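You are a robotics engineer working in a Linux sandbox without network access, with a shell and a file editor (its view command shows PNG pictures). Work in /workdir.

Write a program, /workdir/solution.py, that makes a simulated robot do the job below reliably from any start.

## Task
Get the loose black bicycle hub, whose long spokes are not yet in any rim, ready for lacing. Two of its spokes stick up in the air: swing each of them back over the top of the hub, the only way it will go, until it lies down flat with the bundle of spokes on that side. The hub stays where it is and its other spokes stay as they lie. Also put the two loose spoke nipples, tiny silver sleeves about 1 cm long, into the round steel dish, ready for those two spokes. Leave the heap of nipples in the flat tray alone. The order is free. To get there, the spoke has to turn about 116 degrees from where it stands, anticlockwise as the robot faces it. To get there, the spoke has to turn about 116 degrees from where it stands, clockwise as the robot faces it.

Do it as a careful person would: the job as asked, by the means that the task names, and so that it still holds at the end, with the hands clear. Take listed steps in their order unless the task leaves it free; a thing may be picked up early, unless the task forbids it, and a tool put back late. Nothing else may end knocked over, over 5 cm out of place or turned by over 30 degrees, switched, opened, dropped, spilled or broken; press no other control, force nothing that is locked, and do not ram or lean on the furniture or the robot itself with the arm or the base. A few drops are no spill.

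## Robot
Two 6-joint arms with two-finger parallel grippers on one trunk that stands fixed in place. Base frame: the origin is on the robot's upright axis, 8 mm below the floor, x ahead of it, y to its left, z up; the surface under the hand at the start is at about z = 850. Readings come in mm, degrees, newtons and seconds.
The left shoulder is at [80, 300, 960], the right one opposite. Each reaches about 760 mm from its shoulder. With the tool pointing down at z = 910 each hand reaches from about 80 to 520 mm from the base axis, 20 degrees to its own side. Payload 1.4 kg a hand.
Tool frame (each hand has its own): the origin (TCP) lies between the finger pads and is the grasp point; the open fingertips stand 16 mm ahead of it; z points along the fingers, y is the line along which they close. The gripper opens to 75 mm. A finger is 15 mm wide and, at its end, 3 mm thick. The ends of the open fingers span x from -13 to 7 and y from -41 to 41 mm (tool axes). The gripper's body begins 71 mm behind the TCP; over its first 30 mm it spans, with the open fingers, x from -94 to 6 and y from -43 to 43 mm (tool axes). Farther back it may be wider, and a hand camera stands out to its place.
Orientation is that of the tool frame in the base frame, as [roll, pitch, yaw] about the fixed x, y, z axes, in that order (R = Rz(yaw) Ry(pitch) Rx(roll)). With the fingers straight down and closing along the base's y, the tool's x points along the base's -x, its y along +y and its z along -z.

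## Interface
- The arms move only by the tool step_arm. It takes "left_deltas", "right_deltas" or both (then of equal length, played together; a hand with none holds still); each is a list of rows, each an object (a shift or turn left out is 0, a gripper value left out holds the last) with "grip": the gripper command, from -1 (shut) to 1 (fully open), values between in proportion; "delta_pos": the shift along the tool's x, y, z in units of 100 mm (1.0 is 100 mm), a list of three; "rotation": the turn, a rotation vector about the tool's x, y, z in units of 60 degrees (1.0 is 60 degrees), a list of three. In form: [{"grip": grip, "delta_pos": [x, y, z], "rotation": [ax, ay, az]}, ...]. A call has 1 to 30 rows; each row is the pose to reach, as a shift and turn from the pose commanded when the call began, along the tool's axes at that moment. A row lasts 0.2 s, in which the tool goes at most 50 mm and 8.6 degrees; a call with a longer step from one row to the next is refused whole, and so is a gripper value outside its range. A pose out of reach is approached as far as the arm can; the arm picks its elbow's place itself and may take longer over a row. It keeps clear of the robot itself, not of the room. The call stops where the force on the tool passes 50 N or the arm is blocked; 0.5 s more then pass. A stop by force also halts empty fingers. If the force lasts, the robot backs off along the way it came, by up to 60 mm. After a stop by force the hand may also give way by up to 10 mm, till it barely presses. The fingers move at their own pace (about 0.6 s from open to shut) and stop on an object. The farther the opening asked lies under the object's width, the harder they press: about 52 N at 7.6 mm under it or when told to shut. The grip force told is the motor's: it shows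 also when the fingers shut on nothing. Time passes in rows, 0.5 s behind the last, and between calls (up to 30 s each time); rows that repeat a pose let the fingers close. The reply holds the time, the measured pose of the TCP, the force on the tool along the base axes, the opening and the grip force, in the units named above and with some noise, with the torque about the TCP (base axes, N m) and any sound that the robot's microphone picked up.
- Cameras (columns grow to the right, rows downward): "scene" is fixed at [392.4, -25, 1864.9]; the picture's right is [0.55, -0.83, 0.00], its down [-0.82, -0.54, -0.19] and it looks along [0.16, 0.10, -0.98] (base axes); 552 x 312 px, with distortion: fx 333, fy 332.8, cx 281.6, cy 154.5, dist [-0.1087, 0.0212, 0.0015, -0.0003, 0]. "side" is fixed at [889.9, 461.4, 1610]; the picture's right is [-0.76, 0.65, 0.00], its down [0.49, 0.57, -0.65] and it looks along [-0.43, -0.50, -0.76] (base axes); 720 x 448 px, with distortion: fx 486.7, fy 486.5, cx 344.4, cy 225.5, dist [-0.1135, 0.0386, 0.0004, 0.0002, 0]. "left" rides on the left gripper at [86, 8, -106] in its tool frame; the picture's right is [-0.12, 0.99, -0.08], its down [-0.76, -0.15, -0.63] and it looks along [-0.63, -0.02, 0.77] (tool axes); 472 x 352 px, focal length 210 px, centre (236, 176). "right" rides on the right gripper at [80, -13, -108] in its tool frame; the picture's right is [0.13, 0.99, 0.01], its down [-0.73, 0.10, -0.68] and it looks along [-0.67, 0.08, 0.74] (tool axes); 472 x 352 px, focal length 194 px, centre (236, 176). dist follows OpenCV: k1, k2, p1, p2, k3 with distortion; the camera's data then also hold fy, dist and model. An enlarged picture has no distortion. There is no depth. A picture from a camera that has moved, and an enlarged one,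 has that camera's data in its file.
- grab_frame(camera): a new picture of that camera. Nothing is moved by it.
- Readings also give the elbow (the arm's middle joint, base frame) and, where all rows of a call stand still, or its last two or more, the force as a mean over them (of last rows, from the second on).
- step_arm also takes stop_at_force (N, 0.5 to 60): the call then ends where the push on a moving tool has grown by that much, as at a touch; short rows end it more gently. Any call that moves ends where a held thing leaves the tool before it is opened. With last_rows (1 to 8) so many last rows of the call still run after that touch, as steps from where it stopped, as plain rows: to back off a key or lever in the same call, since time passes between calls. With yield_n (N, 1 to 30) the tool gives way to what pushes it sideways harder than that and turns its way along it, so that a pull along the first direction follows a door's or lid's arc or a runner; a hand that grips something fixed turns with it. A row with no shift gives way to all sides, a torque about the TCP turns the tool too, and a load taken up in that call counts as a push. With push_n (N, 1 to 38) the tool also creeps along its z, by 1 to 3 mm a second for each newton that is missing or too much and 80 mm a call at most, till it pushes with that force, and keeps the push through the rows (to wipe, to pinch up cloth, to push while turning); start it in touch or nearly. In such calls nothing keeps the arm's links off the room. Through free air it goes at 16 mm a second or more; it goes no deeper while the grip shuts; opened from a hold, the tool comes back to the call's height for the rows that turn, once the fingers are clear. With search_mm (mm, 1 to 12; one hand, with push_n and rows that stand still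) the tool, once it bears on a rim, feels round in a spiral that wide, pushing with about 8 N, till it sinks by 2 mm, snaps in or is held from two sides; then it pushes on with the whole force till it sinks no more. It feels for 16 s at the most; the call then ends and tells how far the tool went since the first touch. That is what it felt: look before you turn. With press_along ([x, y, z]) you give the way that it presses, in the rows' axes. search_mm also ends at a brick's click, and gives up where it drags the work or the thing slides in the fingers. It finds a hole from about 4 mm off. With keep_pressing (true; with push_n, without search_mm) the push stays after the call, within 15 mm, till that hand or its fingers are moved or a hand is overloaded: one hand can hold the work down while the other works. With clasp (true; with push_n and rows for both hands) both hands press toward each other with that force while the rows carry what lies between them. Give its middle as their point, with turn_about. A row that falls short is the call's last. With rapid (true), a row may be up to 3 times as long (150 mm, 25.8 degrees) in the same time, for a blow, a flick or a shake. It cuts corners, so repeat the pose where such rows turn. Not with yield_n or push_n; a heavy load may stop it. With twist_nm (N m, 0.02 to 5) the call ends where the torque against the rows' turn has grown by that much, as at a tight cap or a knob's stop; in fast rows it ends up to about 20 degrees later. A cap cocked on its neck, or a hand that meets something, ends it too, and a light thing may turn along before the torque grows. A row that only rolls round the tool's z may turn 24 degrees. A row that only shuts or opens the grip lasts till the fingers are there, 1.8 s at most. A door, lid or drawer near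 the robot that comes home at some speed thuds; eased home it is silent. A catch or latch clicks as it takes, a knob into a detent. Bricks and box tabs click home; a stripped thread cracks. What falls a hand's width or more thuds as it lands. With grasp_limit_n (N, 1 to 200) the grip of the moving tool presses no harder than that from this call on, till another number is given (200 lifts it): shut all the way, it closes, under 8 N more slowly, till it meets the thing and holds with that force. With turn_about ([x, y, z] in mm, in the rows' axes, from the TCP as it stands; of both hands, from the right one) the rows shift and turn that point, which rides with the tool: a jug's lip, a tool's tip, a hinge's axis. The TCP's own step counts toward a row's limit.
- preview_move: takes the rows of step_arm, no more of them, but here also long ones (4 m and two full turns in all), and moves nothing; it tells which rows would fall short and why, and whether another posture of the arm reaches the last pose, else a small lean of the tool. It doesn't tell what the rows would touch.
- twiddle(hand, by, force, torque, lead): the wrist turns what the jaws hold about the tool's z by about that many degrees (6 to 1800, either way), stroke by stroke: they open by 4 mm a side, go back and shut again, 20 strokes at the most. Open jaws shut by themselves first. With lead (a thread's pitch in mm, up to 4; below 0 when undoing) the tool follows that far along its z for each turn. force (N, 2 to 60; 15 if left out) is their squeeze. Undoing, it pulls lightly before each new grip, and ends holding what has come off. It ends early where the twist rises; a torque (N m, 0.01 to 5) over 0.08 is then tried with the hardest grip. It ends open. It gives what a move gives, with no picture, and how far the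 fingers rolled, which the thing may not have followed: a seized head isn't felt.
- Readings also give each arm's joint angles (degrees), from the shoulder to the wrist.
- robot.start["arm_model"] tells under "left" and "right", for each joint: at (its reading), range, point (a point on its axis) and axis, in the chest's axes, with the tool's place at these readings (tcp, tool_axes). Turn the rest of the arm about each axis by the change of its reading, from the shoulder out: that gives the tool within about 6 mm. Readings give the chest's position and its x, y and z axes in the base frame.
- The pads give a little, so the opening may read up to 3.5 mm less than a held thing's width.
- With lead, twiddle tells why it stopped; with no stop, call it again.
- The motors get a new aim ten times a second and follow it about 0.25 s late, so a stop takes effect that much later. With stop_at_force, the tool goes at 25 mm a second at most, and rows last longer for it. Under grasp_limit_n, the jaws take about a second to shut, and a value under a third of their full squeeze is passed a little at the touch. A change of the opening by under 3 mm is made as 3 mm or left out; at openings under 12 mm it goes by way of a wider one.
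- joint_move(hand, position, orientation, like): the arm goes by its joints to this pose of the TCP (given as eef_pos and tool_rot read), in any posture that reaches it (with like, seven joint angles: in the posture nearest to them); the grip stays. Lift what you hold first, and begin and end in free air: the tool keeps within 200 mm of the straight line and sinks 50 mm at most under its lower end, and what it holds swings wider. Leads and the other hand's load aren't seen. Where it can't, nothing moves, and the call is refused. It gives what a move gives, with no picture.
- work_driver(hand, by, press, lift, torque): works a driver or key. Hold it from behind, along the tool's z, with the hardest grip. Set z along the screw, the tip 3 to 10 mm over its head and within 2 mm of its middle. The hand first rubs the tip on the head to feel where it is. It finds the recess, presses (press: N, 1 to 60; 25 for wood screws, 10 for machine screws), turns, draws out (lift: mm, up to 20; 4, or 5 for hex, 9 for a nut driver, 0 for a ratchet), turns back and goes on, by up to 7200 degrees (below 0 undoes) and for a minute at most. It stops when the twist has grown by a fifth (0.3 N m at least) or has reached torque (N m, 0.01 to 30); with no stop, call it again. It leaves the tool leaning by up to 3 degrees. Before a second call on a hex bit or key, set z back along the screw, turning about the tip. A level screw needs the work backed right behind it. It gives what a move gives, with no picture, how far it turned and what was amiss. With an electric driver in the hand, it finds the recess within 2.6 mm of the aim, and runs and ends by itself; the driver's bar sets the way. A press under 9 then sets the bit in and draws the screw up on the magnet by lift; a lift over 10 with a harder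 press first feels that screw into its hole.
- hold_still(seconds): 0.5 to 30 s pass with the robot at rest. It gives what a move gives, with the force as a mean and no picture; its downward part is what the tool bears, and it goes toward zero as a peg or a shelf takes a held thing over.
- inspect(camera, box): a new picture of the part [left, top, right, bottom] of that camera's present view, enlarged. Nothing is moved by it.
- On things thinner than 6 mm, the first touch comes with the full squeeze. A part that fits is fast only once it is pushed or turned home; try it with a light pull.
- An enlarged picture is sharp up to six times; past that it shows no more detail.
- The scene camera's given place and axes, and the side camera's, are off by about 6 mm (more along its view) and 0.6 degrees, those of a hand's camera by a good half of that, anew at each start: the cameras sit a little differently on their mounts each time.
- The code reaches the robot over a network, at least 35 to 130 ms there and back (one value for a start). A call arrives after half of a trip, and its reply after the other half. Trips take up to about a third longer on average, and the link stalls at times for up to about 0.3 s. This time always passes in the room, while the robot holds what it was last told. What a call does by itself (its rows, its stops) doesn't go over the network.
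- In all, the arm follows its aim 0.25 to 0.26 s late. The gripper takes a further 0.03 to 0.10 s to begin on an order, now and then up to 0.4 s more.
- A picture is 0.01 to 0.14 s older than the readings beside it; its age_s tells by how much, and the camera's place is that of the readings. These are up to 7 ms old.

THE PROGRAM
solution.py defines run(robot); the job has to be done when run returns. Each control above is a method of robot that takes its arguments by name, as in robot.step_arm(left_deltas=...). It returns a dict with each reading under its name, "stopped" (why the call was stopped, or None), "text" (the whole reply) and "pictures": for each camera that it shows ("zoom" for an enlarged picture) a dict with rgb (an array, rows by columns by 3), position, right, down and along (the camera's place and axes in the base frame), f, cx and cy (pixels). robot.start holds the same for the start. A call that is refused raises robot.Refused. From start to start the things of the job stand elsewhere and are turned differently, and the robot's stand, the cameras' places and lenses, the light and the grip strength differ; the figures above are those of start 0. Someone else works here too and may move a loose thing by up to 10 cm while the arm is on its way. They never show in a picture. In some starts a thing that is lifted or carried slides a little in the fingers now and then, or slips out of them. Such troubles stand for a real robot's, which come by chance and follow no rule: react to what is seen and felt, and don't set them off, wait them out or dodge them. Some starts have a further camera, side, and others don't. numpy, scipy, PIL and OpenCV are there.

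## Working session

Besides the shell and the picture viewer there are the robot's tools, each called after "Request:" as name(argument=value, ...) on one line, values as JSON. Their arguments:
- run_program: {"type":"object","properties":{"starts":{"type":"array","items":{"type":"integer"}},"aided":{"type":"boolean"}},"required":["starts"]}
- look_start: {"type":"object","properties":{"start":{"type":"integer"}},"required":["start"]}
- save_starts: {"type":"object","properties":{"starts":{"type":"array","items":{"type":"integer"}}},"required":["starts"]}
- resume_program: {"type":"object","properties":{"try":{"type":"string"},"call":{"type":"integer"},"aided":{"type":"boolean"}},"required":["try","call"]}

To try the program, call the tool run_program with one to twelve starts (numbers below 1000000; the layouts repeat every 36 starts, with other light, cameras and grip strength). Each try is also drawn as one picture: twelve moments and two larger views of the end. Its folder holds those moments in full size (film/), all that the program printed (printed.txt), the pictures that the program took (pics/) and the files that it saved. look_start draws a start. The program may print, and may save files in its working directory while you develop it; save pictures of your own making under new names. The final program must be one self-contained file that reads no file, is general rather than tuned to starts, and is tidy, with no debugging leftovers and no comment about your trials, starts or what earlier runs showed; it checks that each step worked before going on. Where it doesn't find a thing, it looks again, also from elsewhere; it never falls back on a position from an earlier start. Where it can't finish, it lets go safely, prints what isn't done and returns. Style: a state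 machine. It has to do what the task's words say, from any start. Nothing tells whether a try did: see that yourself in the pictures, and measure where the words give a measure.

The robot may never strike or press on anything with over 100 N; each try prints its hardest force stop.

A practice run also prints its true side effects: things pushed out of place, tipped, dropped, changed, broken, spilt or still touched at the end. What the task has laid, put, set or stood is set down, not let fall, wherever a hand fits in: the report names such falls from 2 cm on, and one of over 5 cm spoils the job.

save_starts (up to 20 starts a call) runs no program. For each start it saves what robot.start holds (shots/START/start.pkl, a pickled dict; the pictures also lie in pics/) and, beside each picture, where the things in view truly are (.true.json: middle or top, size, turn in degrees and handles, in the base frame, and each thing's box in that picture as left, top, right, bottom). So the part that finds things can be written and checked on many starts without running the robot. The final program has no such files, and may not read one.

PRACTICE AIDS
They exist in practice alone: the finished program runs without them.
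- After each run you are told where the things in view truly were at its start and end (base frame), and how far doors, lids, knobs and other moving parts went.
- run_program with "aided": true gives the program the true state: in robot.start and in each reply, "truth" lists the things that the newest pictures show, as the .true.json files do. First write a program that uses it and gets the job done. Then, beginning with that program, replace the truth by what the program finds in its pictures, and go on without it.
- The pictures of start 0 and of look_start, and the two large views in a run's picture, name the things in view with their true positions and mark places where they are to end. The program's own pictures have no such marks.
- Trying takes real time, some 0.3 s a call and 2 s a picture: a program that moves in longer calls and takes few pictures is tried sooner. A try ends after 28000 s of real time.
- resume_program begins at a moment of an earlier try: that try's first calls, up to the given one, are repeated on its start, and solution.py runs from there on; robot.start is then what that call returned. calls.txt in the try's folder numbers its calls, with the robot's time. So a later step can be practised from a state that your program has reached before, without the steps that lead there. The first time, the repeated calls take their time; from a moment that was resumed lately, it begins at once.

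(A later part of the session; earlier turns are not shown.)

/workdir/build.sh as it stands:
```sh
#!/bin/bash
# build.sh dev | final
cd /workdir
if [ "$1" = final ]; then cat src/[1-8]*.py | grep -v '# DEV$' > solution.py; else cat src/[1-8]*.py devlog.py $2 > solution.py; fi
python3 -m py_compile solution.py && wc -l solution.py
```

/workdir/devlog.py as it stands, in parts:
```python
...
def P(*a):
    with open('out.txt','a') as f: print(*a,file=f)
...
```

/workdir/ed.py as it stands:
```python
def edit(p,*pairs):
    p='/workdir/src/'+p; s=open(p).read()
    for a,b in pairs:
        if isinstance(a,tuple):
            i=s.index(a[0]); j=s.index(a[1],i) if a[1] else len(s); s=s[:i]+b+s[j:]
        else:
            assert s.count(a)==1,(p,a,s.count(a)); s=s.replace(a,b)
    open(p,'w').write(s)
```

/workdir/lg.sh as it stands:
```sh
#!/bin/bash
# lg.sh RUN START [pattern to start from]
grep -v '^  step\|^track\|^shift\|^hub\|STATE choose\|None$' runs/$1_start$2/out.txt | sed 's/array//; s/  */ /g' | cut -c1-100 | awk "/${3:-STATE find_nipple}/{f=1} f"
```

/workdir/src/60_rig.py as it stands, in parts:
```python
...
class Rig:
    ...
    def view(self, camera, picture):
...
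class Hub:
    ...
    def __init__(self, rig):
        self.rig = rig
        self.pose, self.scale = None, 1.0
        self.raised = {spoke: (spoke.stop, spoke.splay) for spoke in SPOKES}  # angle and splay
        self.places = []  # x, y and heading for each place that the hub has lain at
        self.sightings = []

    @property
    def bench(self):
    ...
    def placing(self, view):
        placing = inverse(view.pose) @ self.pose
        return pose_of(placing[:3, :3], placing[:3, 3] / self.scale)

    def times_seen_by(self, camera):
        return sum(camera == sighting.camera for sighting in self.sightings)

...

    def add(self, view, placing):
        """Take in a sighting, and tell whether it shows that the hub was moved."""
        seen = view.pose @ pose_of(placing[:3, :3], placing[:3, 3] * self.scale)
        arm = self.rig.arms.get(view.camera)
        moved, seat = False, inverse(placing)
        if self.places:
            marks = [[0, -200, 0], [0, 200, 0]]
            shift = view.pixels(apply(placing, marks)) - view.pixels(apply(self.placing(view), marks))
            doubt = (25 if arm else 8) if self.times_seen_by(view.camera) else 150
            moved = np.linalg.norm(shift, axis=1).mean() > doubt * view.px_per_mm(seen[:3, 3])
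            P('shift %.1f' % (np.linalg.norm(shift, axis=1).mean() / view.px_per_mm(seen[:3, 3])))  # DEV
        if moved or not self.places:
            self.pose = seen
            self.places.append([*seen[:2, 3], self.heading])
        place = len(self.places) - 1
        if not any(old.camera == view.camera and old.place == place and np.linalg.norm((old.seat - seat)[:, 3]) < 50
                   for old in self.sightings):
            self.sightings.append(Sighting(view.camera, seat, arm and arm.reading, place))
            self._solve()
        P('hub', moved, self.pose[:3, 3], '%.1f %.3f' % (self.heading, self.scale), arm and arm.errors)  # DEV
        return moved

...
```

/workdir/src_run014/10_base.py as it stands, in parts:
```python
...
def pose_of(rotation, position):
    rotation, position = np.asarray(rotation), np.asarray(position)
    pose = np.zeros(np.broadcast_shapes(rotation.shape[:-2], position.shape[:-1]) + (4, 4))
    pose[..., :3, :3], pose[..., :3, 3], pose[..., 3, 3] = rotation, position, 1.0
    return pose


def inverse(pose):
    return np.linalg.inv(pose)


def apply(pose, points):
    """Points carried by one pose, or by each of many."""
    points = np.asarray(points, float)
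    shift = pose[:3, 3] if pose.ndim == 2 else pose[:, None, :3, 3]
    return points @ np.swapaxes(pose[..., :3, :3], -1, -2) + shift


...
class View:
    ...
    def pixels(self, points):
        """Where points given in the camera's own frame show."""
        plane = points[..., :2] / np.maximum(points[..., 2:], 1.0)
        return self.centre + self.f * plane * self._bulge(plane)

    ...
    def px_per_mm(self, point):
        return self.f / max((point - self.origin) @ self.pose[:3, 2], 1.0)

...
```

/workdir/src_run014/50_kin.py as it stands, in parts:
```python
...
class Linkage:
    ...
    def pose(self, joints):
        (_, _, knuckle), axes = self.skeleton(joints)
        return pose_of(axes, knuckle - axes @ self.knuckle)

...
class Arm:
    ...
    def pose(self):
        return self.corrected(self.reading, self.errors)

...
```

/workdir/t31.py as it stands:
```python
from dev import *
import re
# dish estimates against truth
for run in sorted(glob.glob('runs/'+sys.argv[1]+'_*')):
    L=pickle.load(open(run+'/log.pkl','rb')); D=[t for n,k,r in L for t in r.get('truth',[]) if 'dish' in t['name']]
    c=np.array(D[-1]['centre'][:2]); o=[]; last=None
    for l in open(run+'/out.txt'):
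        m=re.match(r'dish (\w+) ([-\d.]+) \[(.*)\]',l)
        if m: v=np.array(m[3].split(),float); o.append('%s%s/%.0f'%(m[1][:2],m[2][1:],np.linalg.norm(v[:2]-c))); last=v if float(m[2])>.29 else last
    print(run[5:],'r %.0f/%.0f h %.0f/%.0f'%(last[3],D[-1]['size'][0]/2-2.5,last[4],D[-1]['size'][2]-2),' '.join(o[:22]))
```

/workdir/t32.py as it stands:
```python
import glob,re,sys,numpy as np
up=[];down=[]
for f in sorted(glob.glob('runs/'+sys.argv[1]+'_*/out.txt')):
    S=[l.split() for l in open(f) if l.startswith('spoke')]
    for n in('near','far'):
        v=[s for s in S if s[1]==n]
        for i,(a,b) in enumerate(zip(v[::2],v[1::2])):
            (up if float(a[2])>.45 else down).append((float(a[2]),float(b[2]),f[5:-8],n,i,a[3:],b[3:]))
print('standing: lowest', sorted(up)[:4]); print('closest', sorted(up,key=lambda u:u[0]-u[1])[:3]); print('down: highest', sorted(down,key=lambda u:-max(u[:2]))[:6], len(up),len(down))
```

```bash
cd /workdir && cat > e.py <<'EOF'
from ed import edit
edit('60_rig.py',
('''        self.sightings = []
''','''        self.sightings = []
        self.vouched = 0  # how many of them came before a fixed camera last saw the hub in its place
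'''),
(('''        seen = view.pose @ pose_of(placing[:3, :3], placing[:3, 3] * self.scale)''','''        place = len(self.places) - 1'''),
'''        arm, seat = self.rig.arms.get(view.camera), inverse(placing)
        moved = self.times_seen_by(view.camera) > (2 if arm else 0) and self._shift(view, placing) > (30 if arm else 8)
        if moved or not self.places:
            del self.sightings[self.vouched:]
            self.pose = view.pose @ pose_of(placing[:3, :3], placing[:3, 3] * self.scale)
            self.places.append([*self.pose[:2, 3], self.heading])
'''),
('''        P('hub', moved,''','''        if not arm:
            self.vouched = len(self.sightings)
        P('hub', moved,'''),
('''    def add(self, view, placing):''','''    def _shift(self, view, placing):
        """How far across the line of sight the hub shows from where it is expected."""
        marks = [[0, -200, 0], [0, 200, 0]]
        shifts = view.pixels(apply(placing, marks)) - view.pixels(apply(self.placing(view), marks))
        P('shift %.1f' % (np.linalg.norm(shifts, axis=1).mean() / view.px_per_mm(self.pose[:3, 3])), view.camera)  # DEV
        return np.linalg.norm(shifts, axis=1).mean() / view.px_per_mm(self.pose[:3, 3])

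    def add(self, view, placing):'''))
EOF
python3 e.py; ./build.sh dev
```

```text
1659 solution.py
```

Request:
run_program(starts=[101,2,4,6,7,8,10,12], aided=true)

```text
start 101: the program ran to its end; ended at 351 s after 355 calls; force stops 0; side effects: none; picture: runs/015_start101/film.png
truly, at the start (base frame, mm): spoke middle [614.0, -100.0, 992.0], turned to -131.8 degrees (shut -132.0, open 132.0); spoke middle [571.0, -14.0, 985.0], turned to 131.8 degrees (shut -132.0, open 132.0); spoke nipple middle [391.0, -160.0, 836.0], turned -95.0 degrees; steel parts dish middle [320.0, 107.0, 855.0], turned 177.0 degrees; spoke nipple middle [422.0, 94.0, 836.0], turned -95.0 degrees; spoke middle [507.0, -212.0, 860.0], turned to -60.9 degrees (shut -132.0, open 132.0); spoke middle [517.0, -225.0, 853.0], turned to -17.7 degrees (shut -132.0, open 132.0); spoke middle [497.0, -192.0, 863.0], turned to -102.4 degrees (shut -132.0, open 132.0); spoke middle [528.0, -226.0, 847.0], turned to 26.2 degrees (shut -132.0, open 132.0); spoke middle [542.0, -215.0, 842.0], turned to 68.7 degrees (shut -132.0, open 132.0); spoke middle [551.0, -223.0, 844.0], turned to 47.8 degrees (shut -132.0, open 132.0); spoke middle [558.0, -228.0, 859.0], turned to -38.3 degrees (shut -132.0, open 132.0); spoke middle [563.0, -214.0, 865.0], turned to -80.5 degrees (shut -132.0, open 132.0); spoke middle [599.0, -228.0, 861.0], turned to -49.0 degrees (shut -132.0, open 132.0); spoke middle [601.0, -235.0, 853.0], turned to -5.9 degrees (shut -132.0, open 132.0); spoke middle [597.0, -213.0, 865.0], turned to -90.7 degrees (shut -132.0, open 132.0)
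truly, at the end (base frame, mm): spoke middle [634.0, 95.0, 850.0], turned to -15.8 degrees (shut -132.0, open 132.0); spoke middle [556.0, -231.0, 852.0], turned to 4.9 degrees (shut -132.0, open 132.0); spoke nipple middle [328.0, 82.0, 850.0], turned -96.0 degrees; steel parts dish middle [320.0, 105.0, 855.0], turned 177.0 degrees; spoke nipple middle [345.0, 109.0, 850.0], turned -69.0 degrees; spoke middle [507.0, -212.0, 861.0], turned to -61.0 degrees (shut -132.0, open 132.0); spoke middle [517.0, -225.0, 854.0], turned to -17.8 degrees (shut -132.0, open 132.0); spoke middle [497.0, -192.0, 864.0], turned to -102.5 degrees (shut -132.0, open 132.0); reflector bag middle [542.0, -589.0, 867.0], turned -95.0 degrees; spoke middle [528.0, -226.0, 847.0], turned to 26.1 degrees (shut -132.0, open 132.0); spoke middle [558.0, -228.0, 860.0], turned to -38.4 degrees (shut -132.0, open 132.0); spoke middle [542.0, -215.0, 842.0], turned to 68.6 degrees (shut -132.0, open 132.0); spoke middle [551.0, -223.0, 845.0], turned to 47.7 degrees (shut -132.0, open 132.0); spoke middle [563.0, -214.0, 865.0], turned to -80.6 degrees (shut -132.0, open 132.0); spoke middle [505.0, 81.0, 861.0], turned to 61.7 degrees (shut -132.0, open 132.0); spoke middle [523.0, 96.0, 854.0], turned to 18.0 degrees (shut -132.0, open 132.0)
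truly, parts that move: spoke turns from -132 (shut) to 132 (open) degrees: -131.8 at the start, -131.8 to -131.8 on the way, -131.8 at the end; spoke turns from -132 (shut) to 132 (open) degrees: 131.8 at the start, 4.8 to 131.8 on the way, 4.9 at the end; spoke turns from -132 (shut) to 132 (open) degrees: -60.9 at the start, -60.9 to -60.9 on the way, -60.9 at the end; spoke turns from -132 (shut) to 132 (open) degrees: -17.7 at the start, -17.7 to -17.7 on the way, -17.7 at the end; spoke turns from -132 (shut) to 132 (open) degrees: -102.4 at the start, -102.4 to -102.4 on the way, -102.4 at the end; spoke turns from -132 (shut) to 132 (open) degrees: 26.2 at the start, 26.1 to 26.2 on the way, 26.1 at the end; spoke turns from -132 (shut) to 132 (open) degrees: 68.7 at the start, 68.7 to 68.7 on the way, 68.7 at the end; spoke turns from -132 (shut) to 132 (open) degrees: 47.8 at the start, 47.8 to 47.8 on the way, 47.8 at the end
Setback: the left hand has no safe pose there.
Both spokes lie flat and both nipples are in the dish.

start 2: the program ran to its end; ended at 243 s after 168 calls; force stops 0; side effects: none; picture: runs/015_start2/film.png
truly, at the start (base frame, mm): spoke middle [592.0, 82.0, 861.0], turned to -131.8 degrees (shut -132.0, open 132.0); spoke middle [547.0, 152.0, 855.0], turned to 131.8 degrees (shut -132.0, open 132.0); steel parts dish middle [328.0, 179.0, 741.0], turned 97.0 degrees; spoke middle [480.0, 229.0, 746.0], turned to 61.4 degrees (shut -132.0, open 132.0); spoke middle [494.0, 243.0, 739.0], turned to 17.8 degrees (shut -132.0, open 132.0); rear axle nut middle [296.0, -588.0, 726.0], turned -62.0 degrees; front axle nut middle [390.0, -571.0, 726.0], turned -83.0 degrees; spoke middle [513.0, 247.0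, 732.0], turned to -25.9 degrees (shut -132.0, open 132.0); spoke middle [551.0, 237.0, 749.0], turned to 80.2 degrees (shut -132.0, open 132.0); spoke middle [532.0, 239.0, 730.0], turned to -68.9 degrees (shut -132.0, open 132.0); spoke middle [548.0, 249.0, 745.0], turned to 38.1 degrees (shut -132.0, open 132.0); spoke key middle [459.0, -550.0, 726.0], turned -78.0 degrees; spoke middle [546.0, 252.0, 738.0], turned to -5.2 degrees (shut -132.0, open 132.0); spoke middle [544.0, 246.0, 731.0], turned to -48.1 degrees (shut -132.0, open 132.0); spoke middle [541.0, 232.0, 729.0], turned to -89.2 degrees (shut -132.0, open 132.0); spoke middle [581.0, 241.0, 748.0], turned to 69.9 degrees (shut -132.0, open 132.0)
truly, at the end (base frame, mm): spoke middle [593.0, 253.0, 736.0], turned to -15.8 degrees (shut -132.0, open 132.0); spoke middle [551.0, -38.0, 738.0], turned to 4.8 degrees (shut -132.0, open 132.0); spoke nipple middle [323.0, 159.0, 737.0], turned -55.0 degrees; steel parts dish middle [328.0, 179.0, 741.0], turned 97.0 degrees; spoke nipple middle [340.0, 186.0, 737.0], turned -83.0 degrees; spoke middle [480.0, 229.0, 746.0], turned to 61.7 degrees (shut -132.0, open 132.0); spoke middle [494.0, 243.0, 740.0], turned to 18.0 degrees (shut -132.0, open 132.0); spoke middle [513.0, 247.0, 733.0], turned to -25.6 degrees (shut -132.0, open 132.0); spoke middle [548.0, 249.0, 745.0], turned to 38.3 degrees (shut -132.0, open 132.0); spoke middle [546.0, 252.0, 738.0], turned to -5.0 degrees (shut -132.0, open 132.0); spoke middle [532.0, 239.0, 730.0], turned to -68.7 degrees (shut -132.0, open 132.0); spoke middle [551.0, 237.0, 750.0], turned to 80.5 degrees (shut -132.0, open 132.0); spoke middle [544.0, 246.0, 732.0], turned to -47.8 degrees (shut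 -132.0, open 132.0); spoke middle [541.0, 232.0, 729.0], turned to -89.0 degrees (shut -132.0, open 132.0); rear axle nut middle [296.0, -588.0, 726.0], turned -62.0 degrees; spoke middle [581.0, 241.0, 749.0], turned to 70.1 degrees (shut -132.0, open 132.0)
truly, parts that move: spoke turns from -132 (shut) to 132 (open) degrees: -131.8 at the start, -131.8 to -15.8 on the way, -15.8 at the end; spoke turns from -132 (shut) to 132 (open) degrees: 131.8 at the start, 131.8 to 131.8 on the way, 131.8 at the end; spoke turns from -132 (shut) to 132 (open) degrees: 61.4 at the start, 61.4 to 61.4 on the way, 61.4 at the end; spoke turns from -132 (shut) to 132 (open) degrees: 17.8 at the start, 17.8 to 18 on the way, 18 at the end; spoke turns from -132 (shut) to 132 (open) degrees: -25.9 at the start, -25.9 to -25.9 on the way, -25.9 at the end; spoke turns from -132 (shut) to 132 (open) degrees: 80.2 at the start, 80.2 to 80.5 on the way, 80.5 at the end; spoke turns from -132 (shut) to 132 (open) degrees: -68.9 at the start, -68.9 to -68.9 on the way, -68.9 at the end; spoke turns from -132 (shut) to 132 (open) degrees: 38.1 at the start, 38.1 to 38.1 on the way, 38.1 at the end
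Both spokes lie flat and both nipples are in the dish.

start 4: the program ran to its end; ended at 274 s after 184 calls; force stops 0; side effects: none; picture: runs/015_start4/film.png
truly, at the start (base frame, mm): spoke middle [622.0, 48.0, 871.0], turned to -131.8 degrees (shut -132.0, open 132.0); spoke middle [572.0, 114.0, 864.0], turned to 131.8 degrees (shut -132.0, open 132.0); steel parts dish middle [339.0, 72.0, 751.0], turned 96.0 degrees; spoke middle [500.0, 185.0, 755.0], turned to 61.5 degrees (shut -132.0, open 132.0); spoke middle [513.0, 201.0, 749.0], turned to 17.8 degrees (shut -132.0, open 132.0); rear axle nut middle [393.0, -593.0, 736.0], turned -99.0 degrees; spoke middle [531.0, 206.0, 742.0], turned to -25.8 degrees (shut -132.0, open 132.0); spoke middle [550.0, 199.0, 739.0], turned to -68.9 degrees (shut -132.0, open 132.0); spoke middle [570.0, 199.0, 759.0], turned to 80.3 degrees (shut -132.0, open 132.0); spoke middle [566.0, 211.0, 754.0], turned to 38.1 degrees (shut -132.0, open 132.0); spoke middle [563.0, 214.0, 747.0], turned to -5.2 degrees (shut -132.0, open 132.0); spoke middle [560.0, 193.0, 739.0], turned to -89.2 degrees (shut -132.0, open 132.0); spoke middle [561.0, 207.0, 741.0], turned to -48.0 degrees (shut -132.0, open 132.0); front axle nut middle [466.0, -629.0, 736.0], turned -123.0 degrees; spoke middle [598.0, 206.0, 758.0], turned to 69.9 degrees (shut -132.0, open 132.0); spoked rear hub middle [598.0, 72.0, 762.0], turned -84.0 degrees
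truly, at the end (base frame, mm): spoke middle [609.0, 218.0, 746.0], turned to -15.8 degrees (shut -132.0, open 132.0); spoke middle [589.0, -75.0, 748.0], turned to 4.9 degrees (shut -132.0, open 132.0); spoke nipple middle [358.0, 49.0, 747.0], turned -57.0 degrees; steel parts dish middle [339.0, 72.0, 751.0], turned 96.0 degrees; spoke nipple middle [348.0, 87.0, 747.0], turned -85.0 degrees; rear axle nut middle [393.0, -593.0, 736.0], turned -99.0 degrees; front axle nut middle [466.0, -629.0, 736.0], turned -123.0 degrees; spoke key middle [541.0, -591.0, 751.0], turned -128.0 degrees; spoke middle [500.0, 185.0, 756.0], turned to 61.7 degrees (shut -132.0, open 132.0); spoke middle [513.0, 201.0, 749.0], turned to 18.1 degrees (shut -132.0, open 132.0); spoke middle [531.0, 206.0, 742.0], turned to -25.6 degrees (shut -132.0, open 132.0); reflector bag middle [645.0, -405.0, 761.0], turned -84.0 degrees; nipple tray middle [357.0, 721.0, 740.0], turned -84.0 degrees; spoke middle [566.0, 211.0, 755.0], turned to 38.4 degrees (shut -132.0, open 132.0); spoke middle [563.0, 214.0, 748.0], turned to -4.9 degrees (shut -132.0, open 132.0); spoke middle [550.0, 199.0, 740.0], turned to -68.6 degrees (shut -132.0, open 132.0)
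truly, parts that move: spoke turns from -132 (shut) to 132 (open) degrees: -131.8 at the start, -131.8 to -131.8 on the way, -131.8 at the end; spoke turns from -132 (shut) to 132 (open) degrees: 131.8 at the start, 131.8 to 131.8 on the way, 131.8 at the end; spoke turns from -132 (shut) to 132 (open) degrees: 61.5 at the start, 61.5 to 61.7 on the way, 61.7 at the end; spoke turns from -132 (shut) to 132 (open) degrees: 17.8 at the start, 17.8 to 17.8 on the way, 17.8 at the end; spoke turns from -132 (shut) to 132 (open) degrees: -25.8 at the start, -25.8 to -25.8 on the way, -25.8 at the end; spoke turns from -132 (shut) to 132 (open) degrees: -68.9 at the start, -68.9 to -68.9 on the way, -68.9 at the end; spoke turns from -132 (shut) to 132 (open) degrees: 80.3 at the start, 80.3 to 80.3 on the way, 80.3 at the end; spoke turns from -132 (shut) to 132 (open) degrees: 38.1 at the start, 38.1 to 38.1 on the way, 38.1 at the end
Both spokes lie flat and both nipples are in the dish.

start 6: the program ran to its end; ended at 274 s after 194 calls; force stops 0; side effects: none; picture: runs/015_start6/film.png
truly, at the start (base frame, mm): spoke middle [630.0, 7.0, 893.0], turned to -131.8 degrees (shut -132.0, open 132.0); spoke middle [594.0, 85.0, 887.0], turned to 131.8 degrees (shut -132.0, open 132.0); steel parts dish middle [357.0, 145.0, 772.0], turned -92.0 degrees; spoke nipple middle [464.0, 163.0, 753.0], turned -96.0 degrees; rear axle nut middle [321.0, -570.0, 755.0], turned -47.0 degrees; front axle nut middle [330.0, -632.0, 755.0], turned -143.0 degrees; spoke key middle [411.0, -617.0, 755.0], turned -86.0 degrees; reflector bag middle [556.0, -453.0, 781.0], turned -96.0 degrees; spanner middle [334.0, -705.0, 755.0], turned -14.0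 degrees; spoke middle [537.0, 171.0, 775.0], turned to 61.4 degrees (shut -132.0, open 132.0); spoke middle [553.0, 185.0, 769.0], turned to 17.8 degrees (shut -132.0, open 132.0); spoke middle [523.0, -73.0, 777.0], turned to -102.4 degrees (shut -132.0, open 132.0); spoke middle [573.0, 186.0, 761.0], turned to -25.9 degrees (shut -132.0, open 132.0); spoke middle [532.0, -92.0, 775.0], turned to -60.9 degrees (shut -132.0, open 132.0); spoke middle [590.0, 175.0, 759.0], turned to -68.9 degrees (shut -132.0, open 132.0); sponge middle [265.0, -814.0, 767.0]
truly, at the end (base frame, mm): spoke middle [652.0, 181.0, 765.0], turned to -15.8 degrees (shut -132.0, open 132.0); spoke middle [574.0, -110.0, 767.0], turned to 4.9 degrees (shut -132.0, open 132.0); spoke nipple middle [364.0, 136.0, 768.0], turned -93.0 degrees; steel parts dish middle [356.0, 147.0, 772.0], turned -90.0 degrees; spoke nipple middle [388.0, 155.0, 768.0], turned -63.0 degrees; rear axle nut middle [321.0, -570.0, 755.0], turned -47.0 degrees; front axle nut middle [330.0, -632.0, 755.0], turned -143.0 degrees; reflector bag middle [556.0, -453.0, 781.0], turned -96.0 degrees; spoke key middle [411.0, -617.0, 755.0], turned -86.0 degrees; spanner middle [334.0, -705.0, 755.0], turned -14.0 degrees; spoke middle [537.0, 171.0, 775.0], turned to 61.7 degrees (shut -132.0, open 132.0); spoke middle [553.0, 184.0, 769.0], turned to 18.0 degrees (shut -132.0, open 132.0); spoke middle [573.0, 186.0, 762.0], turned to -25.6 degrees (shut -132.0, open 132.0); spoke middle [540.0, -103.0, 769.0], turned to -17.8 degrees (shut -132.0, open 132.0); spoke middle [532.0, -92.0, 775.0], turned to -61.0 degrees (shut -132.0, open 132.0); spoke middle [590.0, 175.0, 759.0], turned to -68.7 degrees (shut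 -132.0, open 132.0)
truly, parts that move: spoke turns from -132 (shut) to 132 (open) degrees: -131.8 at the start, -131.8 to -131.8 on the way, -131.8 at the end; spoke turns from -132 (shut) to 132 (open) degrees: 131.8 at the start, 4.9 to 131.8 on the way, 4.9 at the end; spoke turns from -132 (shut) to 132 (open) degrees: 61.4 at the start, 61.4 to 61.4 on the way, 61.4 at the end; spoke turns from -132 (shut) to 132 (open) degrees: 17.8 at the start, 17.8 to 17.8 on the way, 17.8 at the end; spoke turns from -132 (shut) to 132 (open) degrees: -102.4 at the start, -102.4 to -102.4 on the way, -102.4 at the end; spoke turns from -132 (shut) to 132 (open) degrees: -25.9 at the start, -25.9 to -25.6 on the way, -25.6 at the end; spoke turns from -132 (shut) to 132 (open) degrees: -60.9 at the start, -60.9 to -60.9 on the way, -60.9 at the end; spoke turns from -132 (shut) to 132 (open) degrees: -68.9 at the start, -68.9 to -68.9 on the way, -68.9 at the end
Both spokes lie flat and both nipples are in the dish.

start 7: the program ran to its end; ended at 233 s after 171 calls; force stops 0; side effects: none; picture: runs/015_start7/film.png
truly, at the start (base frame, mm): spoke middle [575.0, 27.0, 880.0], turned to -131.8 degrees (shut -132.0, open 132.0); spoke middle [533.0, 101.0, 873.0], turned to 131.8 degrees (shut -132.0, open 132.0); steel parts dish middle [295.0, 57.0, 759.0], turned -97.0 degrees; spoke middle [469.0, 183.0, 762.0], turned to 61.4 degrees (shut -132.0, open 132.0); spoke middle [484.0, 197.0, 755.0], turned to 17.7 degrees (shut -132.0, open 132.0); spoke middle [475.0, -61.0, 764.0], turned to -102.4 degrees (shut -132.0, open 132.0); spoke middle [485.0, -79.0, 762.0], turned to -60.9 degrees (shut -132.0, open 132.0); spoke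 middle [504.0, 200.0, 748.0], turned to -25.9 degrees (shut -132.0, open 132.0); spoke middle [494.0, -90.0, 755.0], turned to -17.8 degrees (shut -132.0, open 132.0); spoke middle [522.0, 190.0, 745.0], turned to -68.9 degrees (shut -132.0, open 132.0); spoke middle [542.0, 187.0, 765.0], turned to 80.2 degrees (shut -132.0, open 132.0); spoke middle [540.0, 200.0, 761.0], turned to 38.1 degrees (shut -132.0, open 132.0); spoke middle [504.0, -90.0, 748.0], turned to 25.6 degrees (shut -132.0, open 132.0); spoke middle [537.0, 203.0, 753.0], turned to -5.2 degrees (shut -132.0, open 132.0); spoke middle [531.0, 183.0, 745.0], turned to -89.2 degrees (shut -132.0, open 132.0); spoke middle [534.0, 196.0, 747.0], turned to -48.1 degrees (shut -132.0, open 132.0)
truly, at the end (base frame, mm): spoke middle [585.0, 201.0, 752.0], turned to -15.8 degrees (shut -132.0, open 132.0); spoke middle [528.0, -93.0, 754.0], turned to 4.8 degrees (shut -132.0, open 132.0); spoke nipple middle [307.0, 46.0, 755.0], turned -118.0 degrees; steel parts dish middle [295.0, 57.0, 759.0], turned -97.0 degrees; spoke nipple middle [308.0, 73.0, 755.0], turned -90.0 degrees; spoke middle [469.0, 183.0, 762.0], turned to 61.7 degrees (shut -132.0, open 132.0); spoke middle [484.0, 197.0, 756.0], turned to 18.0 degrees (shut -132.0, open 132.0); spoke middle [504.0, 200.0, 748.0], turned to -25.7 degrees (shut -132.0, open 132.0); spoke middle [540.0, 200.0, 761.0], turned to 38.3 degrees (shut -132.0, open 132.0); spoke middle [537.0, 203.0, 754.0], turned to -5.0 degrees (shut -132.0, open 132.0); spoke middle [522.0, 190.0, 746.0], turned to -68.7 degrees (shut -132.0, open 132.0); spoke middle [542.0, 187.0, 766.0], turned to 80.5 degrees (shut -132.0, open 132.0); spoke middle [534.0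, 196.0, 748.0], turned to -47.9 degrees (shut -132.0, open 132.0); reflector bag middle [537.0, -436.0, 767.0], turned -91.0 degrees; spoke middle [531.0, 183.0, 745.0], turned to -89.0 degrees (shut -132.0, open 132.0); spoke middle [576.0, 201.0, 759.0], turned to 27.5 degrees (shut -132.0, open 132.0)
truly, parts that move: spoke turns from -132 (shut) to 132 (open) degrees: -131.8 at the start, -131.8 to -131.8 on the way, -131.8 at the end; spoke turns from -132 (shut) to 132 (open) degrees: 131.8 at the start, 4.8 to 131.8 on the way, 4.8 at the end; spoke turns from -132 (shut) to 132 (open) degrees: 61.4 at the start, 61.4 to 61.7 on the way, 61.7 at the end; spoke turns from -132 (shut) to 132 (open) degrees: 17.7 at the start, 17.7 to 17.7 on the way, 17.7 at the end; spoke turns from -132 (shut) to 132 (open) degrees: -102.4 at the start, -102.6 to -102.4 on the way, -102.5 at the end; spoke turns from -132 (shut) to 132 (open) degrees: -60.9 at the start, -60.9 to -60.9 on the way, -60.9 at the end; spoke turns from -132 (shut) to 132 (open) degrees: -25.9 at the start, -25.9 to -25.9 on the way, -25.9 at the end; spoke turns from -132 (shut) to 132 (open) degrees: -17.8 at the start, -17.8 to -17.8 on the way, -17.8 at the end
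Setback: neither hand can get there safely.
Both spokes lie flat and both nipples are in the dish.

start 8: the program ran to its end; ended at 246 s after 162 calls; force stops 0; side effects: none; picture: runs/015_start8/film.png
truly, at the start (base frame, mm): spoke middle [592.0, 68.0, 864.0], turned to -131.8 degrees (shut -132.0, open 132.0); spoke middle [541.0, 135.0, 857.0], turned to 131.8 degrees (shut -132.0, open 132.0); steel parts dish middle [388.0, 82.0, 744.0], turned -154.0 degrees; spoke middle [469.0, 205.0, 749.0], turned to 61.5 degrees (shut -132.0, open 132.0); spoke middle [482.0, 221.0, 742.0], turned to 17.8 degrees (shut -132.0, open 132.0); spoke middle [507.0, -30.0, 751.0], turned to -102.4 degrees (shut -132.0, open 132.0); spoke middle [519.0, -46.0, 749.0], turned to -60.9 degrees (shut -132.0, open 132.0); spoke middle [500.0, 226.0, 735.0], turned to -25.8 degrees (shut -132.0, open 132.0); spoke middle [529.0, -55.0, 742.0], turned to -17.7 degrees (shut -132.0, open 132.0); spoke middle [539.0, 219.0, 752.0], turned to 80.3 degrees (shut -132.0, open 132.0); spoke middle [519.0, 219.0, 733.0], turned to -68.9 degrees (shut -132.0, open 132.0); spoke middle [535.0, 231.0, 748.0], turned to 38.1 degrees (shut -132.0, open 132.0); spoke middle [532.0, 234.0, 741.0], turned to -5.2 degrees (shut -132.0, open 132.0); spoke middle [529.0, 213.0, 732.0], turned to -89.2 degrees (shut -132.0, open 132.0); spoke middle [530.0, 227.0, 734.0], turned to -48.0 degrees (shut -132.0, open 132.0); spoke middle [539.0, -54.0, 736.0], turned to 25.8 degrees (shut -132.0, open 132.0)
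truly, at the end (base frame, mm): spoke middle [583.0, 239.0, 739.0], turned to -15.7 degrees (shut -132.0, open 132.0); spoke middle [569.0, -53.0, 741.0], turned to 4.9 degrees (shut -132.0, open 132.0); spoke nipple middle [393.0, 68.0, 740.0], turned -80.0 degrees; steel parts dish middle [388.0, 82.0, 744.0], turned -154.0 degrees; spoke nipple middle [382.0, 102.0, 740.0], turned -80.0 degrees; rear axle nut middle [345.0, -560.0, 730.0], turned -68.0 degrees; front axle nut middle [464.0, -612.0, 730.0], turned -93.0 degrees; spoke key middle [512.0, -570.0, 730.0], turned -74.0 degrees; spoke middle [469.0, 205.0, 749.0], turned to 61.8 degrees (shut -132.0, open 132.0); spoke middle [482.0, 221.0, 743.0], turned to 18.1 degrees (shut -132.0, open 132.0); spoke middle [500.0, 226.0, 736.0], turned to -25.6 degrees (shut -132.0, open 132.0); reflector bag middle [616.0, -384.0, 754.0], turned -84.0 degrees; spoke middle [535.0, 231.0, 748.0], turned to 38.4 degrees (shut -132.0, open 132.0); spoke middle [532.0, 234.0, 741.0], turned to -4.9 degrees (shut -132.0, open 132.0); spoke middle [539.0, 219.0, 753.0], turned to 80.6 degrees (shut -132.0, open 132.0); spoke middle [519.0, 219.0, 733.0], turned to -68.6 degrees (shut -132.0, open 132.0)
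truly, parts that move: spoke turns from -132 (shut) to 132 (open) degrees: -131.8 at the start, -131.8 to -131.8 on the way, -131.8 at the end; spoke turns from -132 (shut) to 132 (open) degrees: 131.8 at the start, 131.8 to 131.8 on the way, 131.8 at the end; spoke turns from -132 (shut) to 132 (open) degrees: 61.5 at the start, 61.5 to 61.5 on the way, 61.5 at the end; spoke turns from -132 (shut) to 132 (open) degrees: 17.8 at the start, 17.8 to 18.1 on the way, 18.1 at the end; spoke turns from -132 (shut) to 132 (open) degrees: -102.4 at the start, -102.4 to -102.4 on the way, -102.4 at the end; spoke turns from -132 (shut) to 132 (open) degrees: -60.9 at the start, -60.9 to -60.9 on the way, -60.9 at the end; spoke turns from -132 (shut) to 132 (open) degrees: -25.8 at the start, -25.8 to -25.8 on the way, -25.8 at the end; spoke turns from -132 (shut) to 132 (open) degrees: -17.7 at the start, -17.8 to -17.7 on the way, -17.8 at the end
Both spokes lie flat and both nipples are in the dish.

start 10: the program ran to its end; ended at 287 s after 179 calls; force stops 0; side effects: none; picture: runs/015_start10/film.png
truly, at the start (base frame, mm): spoke middle [592.0, -11.0, 873.0], turned to -131.8 degrees (shut -132.0, open 132.0); spoke middle [551.0, 62.0, 867.0], turned to 131.8 degrees (shut -132.0, open 132.0); steel parts dish middle [365.0, 7.0, 754.0], turned -169.0 degrees; spoke middle [494.0, -99.0, 759.0], turned to -102.4 degrees (shut -132.0, open 132.0); spoke middle [487.0, 143.0, 756.0], turned to 61.5 degrees (shut -132.0, open 132.0); spoke middle [504.0, -117.0, 756.0], turned to -60.9 degrees (shut -132.0, open 132.0); spoke middle [502.0, 157.0, 750.0], turned to 17.8 degrees (shut -132.0, open 132.0); spoke middle [513.0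, -127.0, 750.0], turned to -17.7 degrees (shut -132.0, open 132.0); spoke middle [523.0, -127.0, 743.0], turned to 25.7 degrees (shut -132.0, open 132.0); spoke middle [521.0, 160.0, 743.0], turned to -25.8 degrees (shut -132.0, open 132.0); spoke middle [554.0, -115.0, 760.0], turned to -80.5 degrees (shut -132.0, open 132.0); spoke middle [550.0, -127.0, 756.0], turned to -38.3 degrees (shut -132.0, open 132.0); spoke middle [535.0, -118.0, 740.0], turned to 68.7 degrees (shut -132.0, open 132.0); spoke middle [543.0, -124.0, 742.0], turned to 47.8 degrees (shut -132.0, open 132.0); spoke middle [539.0, 151.0, 740.0], turned to -68.9 degrees (shut -132.0, open 132.0); spoke middle [559.0, 148.0, 760.0], turned to 80.3 degrees (shut -132.0, open 132.0)
truly, at the end (base frame, mm): spoke middle [602.0, 162.0, 747.0], turned to -15.7 degrees (shut -132.0, open 132.0); spoke middle [546.0, -131.0, 749.0], turned to 4.9 degrees (shut -132.0, open 132.0); spoke nipple middle [368.0, -12.0, 749.0], turned -91.0 degrees; steel parts dish middle [365.0, 7.0, 754.0], turned -169.0 degrees; spoke nipple middle [370.0, 28.0, 749.0], turned -95.0 degrees; rear axle nut middle [366.0, -612.0, 737.0], turned -98.0 degrees; reflector bag middle [557.0, -471.0, 762.0], turned -91.0 degrees; spoke nipple middle [416.0, 658.0, 739.0], turned 174.0 degrees; spoke nipple middle [384.0, 677.0, 739.0], turned -27.0 degrees; front axle nut middle [340.0, -662.0, 737.0], turned -100.0 degrees; spoke nipple middle [410.0, 677.0, 739.0], turned -126.0 degrees; spoke nipple middle [389.0, 686.0, 739.0], turned -158.0 degrees; spoke nipple middle [421.0, 673.0, 739.0], turned 152.0 degrees; spoke nipple middle [436.0, 671.0, 739.0], turned -139.0 degrees; spoke key middle [428.0, -644.0, 737.0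], turned -81.0 degrees; spoke nipple middle [405.0, 683.0, 739.0], turned 60.0 degrees
truly, parts that move: spoke turns from -132 (shut) to 132 (open) degrees: -131.8 at the start, -131.8 to -15.7 on the way, -15.7 at the end; spoke turns from -132 (shut) to 132 (open) degrees: 131.8 at the start, 131.8 to 131.8 on the way, 131.8 at the end; spoke turns from -132 (shut) to 132 (open) degrees: -102.4 at the start, -102.4 to -102.4 on the way, -102.4 at the end; spoke turns from -132 (shut) to 132 (open) degrees: 61.5 at the start, 61.5 to 61.5 on the way, 61.5 at the end; spoke turns from -132 (shut) to 132 (open) degrees: -60.9 at the start, -60.9 to -60.9 on the way, -60.9 at the end; spoke turns from -132 (shut) to 132 (open) degrees: 17.8 at the start, 17.8 to 18.1 on the way, 18.1 at the end; spoke turns from -132 (shut) to 132 (open) degrees: -17.7 at the start, -17.8 to -17.7 on the way, -17.8 at the end; spoke turns from -132 (shut) to 132 (open) degrees: 25.7 at the start, 25.7 to 25.7 on the way, 25.7 at the end
Both spokes lie flat and both nipples are in the dish.

start 12: the program ran to its end; ended at 281 s after 209 calls; force stops 0; side effects: none; picture: runs/015_start12/film.png
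truly, at the start (base frame, mm): spoke middle [630.0, 17.0, 903.0], turned to -131.8 degrees (shut -132.0, open 132.0); spoke middle [592.0, 95.0, 896.0], turned to 131.8 degrees (shut -132.0, open 132.0); steel parts dish middle [350.0, 62.0, 780.0], turned 83.0 degrees; spoke middle [532.0, 181.0, 783.0], turned to 61.4 degrees (shut -132.0, open 132.0); spoke middle [548.0, 195.0, 777.0], turned to 17.8 degrees (shut -132.0, open 132.0); spoke middle [524.0, -66.0, 786.0], turned to -102.4 degrees (shut -132.0, open 132.0); spoke middle [533.0, -85.0, 783.0], turned to -60.9 degrees (shut -132.0, open 132.0); spoke middle [568.0, 196.0, 769.0], turned to -25.9 degrees (shut -132.0, open 132.0); spoke middle [541.0, -97.0, 777.0], turned to -17.8 degrees (shut -132.0, open 132.0); spoke middle [586.0, 186.0, 766.0], turned to -68.9 degrees (shut -132.0, open 132.0); spoke middle [606.0, 182.0, 787.0], turned to 80.2 degrees (shut -132.0, open 132.0); spoke middle [604.0, 194.0, 782.0], turned to 38.1 degrees (shut -132.0, open 132.0); spoke middle [595.0, 178.0, 766.0], turned to -89.2 degrees (shut -132.0, open 132.0); spoke middle [551.0, -97.0, 769.0], turned to 25.6 degrees (shut -132.0, open 132.0); spoke middle [602.0, 198.0, 775.0], turned to -5.2 degrees (shut -132.0, open 132.0); spoke middle [599.0, 191.0, 768.0], turned to -48.1 degrees (shut -132.0, open 132.0)
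truly, at the end (base frame, mm): spoke middle [649.0, 193.0, 773.0], turned to -15.8 degrees (shut -132.0, open 132.0); spoke middle [571.0, -102.0, 775.0], turned to 4.9 degrees (shut -132.0, open 132.0); spoke nipple middle [355.0, 41.0, 775.0], turned -67.0 degrees; steel parts dish middle [350.0, 62.0, 780.0], turned 83.0 degrees; spoke nipple middle [364.0, 74.0, 775.0], turned -98.0 degrees; rear axle nut middle [320.0, -602.0, 763.0], turned -80.0 degrees; front axle nut middle [349.0, -631.0, 763.0], turned -154.0 degrees; reflector bag middle [565.0, -451.0, 789.0], turned -95.0 degrees; spoke key middle [422.0, -620.0, 763.0], turned -85.0 degrees; spoke middle [532.0, 181.0, 783.0], turned to 61.7 degrees (shut -132.0, open 132.0); spoke middle [548.0, 195.0, 777.0], turned to 18.0 degrees (shut -132.0, open 132.0); spanner middle [359.0, -708.0, 763.0], turned -6.0 degrees; spoke middle [568.0, 196.0, 770.0], turned to -25.6 degrees (shut -132.0, open 132.0); spoke middle [586.0, 186.0, 767.0], turned to -68.7 degrees (shut -132.0, open 132.0); spoke middle [602.0, 198.0, 775.0], turned to -5.0 degrees (shut -132.0, open 132.0); spoke middle [604.0, 194.0, 782.0], turned to 38.3 degrees (shut -132.0, open 132.0)
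truly, parts that move: spoke turns from -132 (shut) to 132 (open) degrees: -131.8 at the start, -131.8 to -131.8 on the way, -131.8 at the end; spoke turns from -132 (shut) to 132 (open) degrees: 131.8 at the start, 131.8 to 131.8 on the way, 131.8 at the end; spoke turns from -132 (shut) to 132 (open) degrees: 61.4 at the start, 61.4 to 61.4 on the way, 61.4 at the end; spoke turns from -132 (shut) to 132 (open) degrees: 17.8 at the start, 17.8 to 17.8 on the way, 17.8 at the end; spoke turns from -132 (shut) to 132 (open) degrees: -102.4 at the start, -102.5 to -102.4 on the way, -102.5 at the end; spoke turns from -132 (shut) to 132 (open) degrees: -60.9 at the start, -60.9 to -60.9 on the way, -60.9 at the end; spoke turns from -132 (shut) to 132 (open) degrees: -25.9 at the start, -25.9 to -25.9 on the way, -25.9 at the end; spoke turns from -132 (shut) to 132 (open) degrees: -17.8 at the start, -17.8 to -17.8 on the way, -17.8 at the end
Setback: neither hand can get there safely.
Both spokes lie flat and both nipples are in the dish.
```

```bash
cd /workdir; ./lg.sh 015 101 'STATE set_nipple_down' | sed -n 5,32p; ./lg.sh 015 101 | tail -32 | head -16; for s in 7 12; do echo == $s; ./lg.sh 015 $s | grep -B4 SETBACK; done
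```

```text
STATE find_nipple 194 call 124
patch side [424.7 93. 836.8] [14.8 7.6] 0.087 1.00
STATE approach_nipple 194 call 152
go right 17.8 [ 302.3 -415. 986.2] h65 [-16.5 0. ]
go left 8.4 [474.9 92.9 911.9] h90 [-6.5 -0.9]
dish left 0.06 [420.7 97.5 1.2 79.5 44.1]
dish left 0.13 [ 485.1 -105.8 0. 77.1 43.5]
dish scene 0.26 [323.4 106.5 0.4 79.6 44.1]
patch left [420.8 92.8 836.8] [16.3 7.6] 0.094 0.90
go left inf [404.1 94.8 911.9] h83 [-5.5 1. ]
SETBACK the left hand has no safe pose there
STATE back_off 216 call 160
STATE find_nipple 216 call 160
patch left [421.1 93.2 836.8] [16. 7.6] 0.088 0.93
go left 20.8 [301.6 417. 983.7] h116 [-15.9 0. ]
patch scene [424.9 95.3 836.8] [15.8 7.8] 0.129 0.95
patch side [424.6 93.4 836.8] [15.2 7.3] 0.076 0.98
patch side [424.6 93.2 836.8] [14.8 7.5] 0.090 1.00
patch side [424.5 93.1 836.8] [14.4 7.6] 0.088 1.00
go right 10.9 [ 296.4 -99.5 1055.3] h157 [-12. -14.5]
go right 4.0 [ 335.7 -152.7 1063. ] h-167 [-12. -15.7]
go right 4.5 [ 286.7 -59.3 1067.6] h60 [-11.8 16.9]
STATE count_nipples 252 call 281
go right 17.9 [ 303.6 -412. 986.8] h65 [-16.6 -0. ]
go left 5.0 [ 288.2 123.3 1023.1] h53 [-10.7 0.2]
dish left 0.55 [319.9 105.3 -4.6 78.9 43.9]
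patch left [327.3 82.8 851.7] [15. 7.9] 0.072 0.98
go left 1.5 [ 269.5 107.6 1032.7] h110 [-12.2 -8.3]
STATE find_nipple 283 call 302
patch scene [424.8 95. 836.8] [16.5 7.9] 0.123 0.88
STATE approach_nipple 283 call 309
go left 4.7 [444.5 92.9 911.7] h84 [-3.4 -0.5]
dish left 0.19 [320.4 104.8 0.4 77.7 43.8]
dish left 0.20 [322.2 104.5 -0. 75.9 45.2]
patch left [420.7 94. 836.8] [16.2 7.9] 0.092 0.90
go left 13.9 [479.2 85.4 913. ] h81 [-7.6 -1.1]
dish left 0.06 [408.7 127.6 0.9 75.9 45.2]
dish left 0.12 [462.2 64.2 -0. 76.7 44.6]
dish scene 0.24 [320.4 103.6 -0.3 75.8 45.2]
patch left [421.4 94.6 836.8] [16.1 7. ] 0.086 0.89
STATE straddle_nipple 302 call 319
touch -1.6 False [1.4 0.9] 0 blind [1.4 0.9]
STATE lift_nipple 320 call 333
gap 12.5 12.8
== 7
STATE find_nipple 111 call 61
patch left [466.1 232.4 740.5] [16.3 3.6] 0.051 0.27
patch left [466. 232.5 740.5] [16.3 4. ] 0.051 0.32
STATE approach_nipple 111 call 66
SETBACK neither hand can get there safely
== 12
spoke far 0.18 -2.7 -35.9
STATE find_nipple 212 call 133
patch scene [535.6 -82.4 756.9] [10. 7.6] 0.085 0.52
STATE approach_nipple 212 call 144
SETBACK neither hand can get there safely
```

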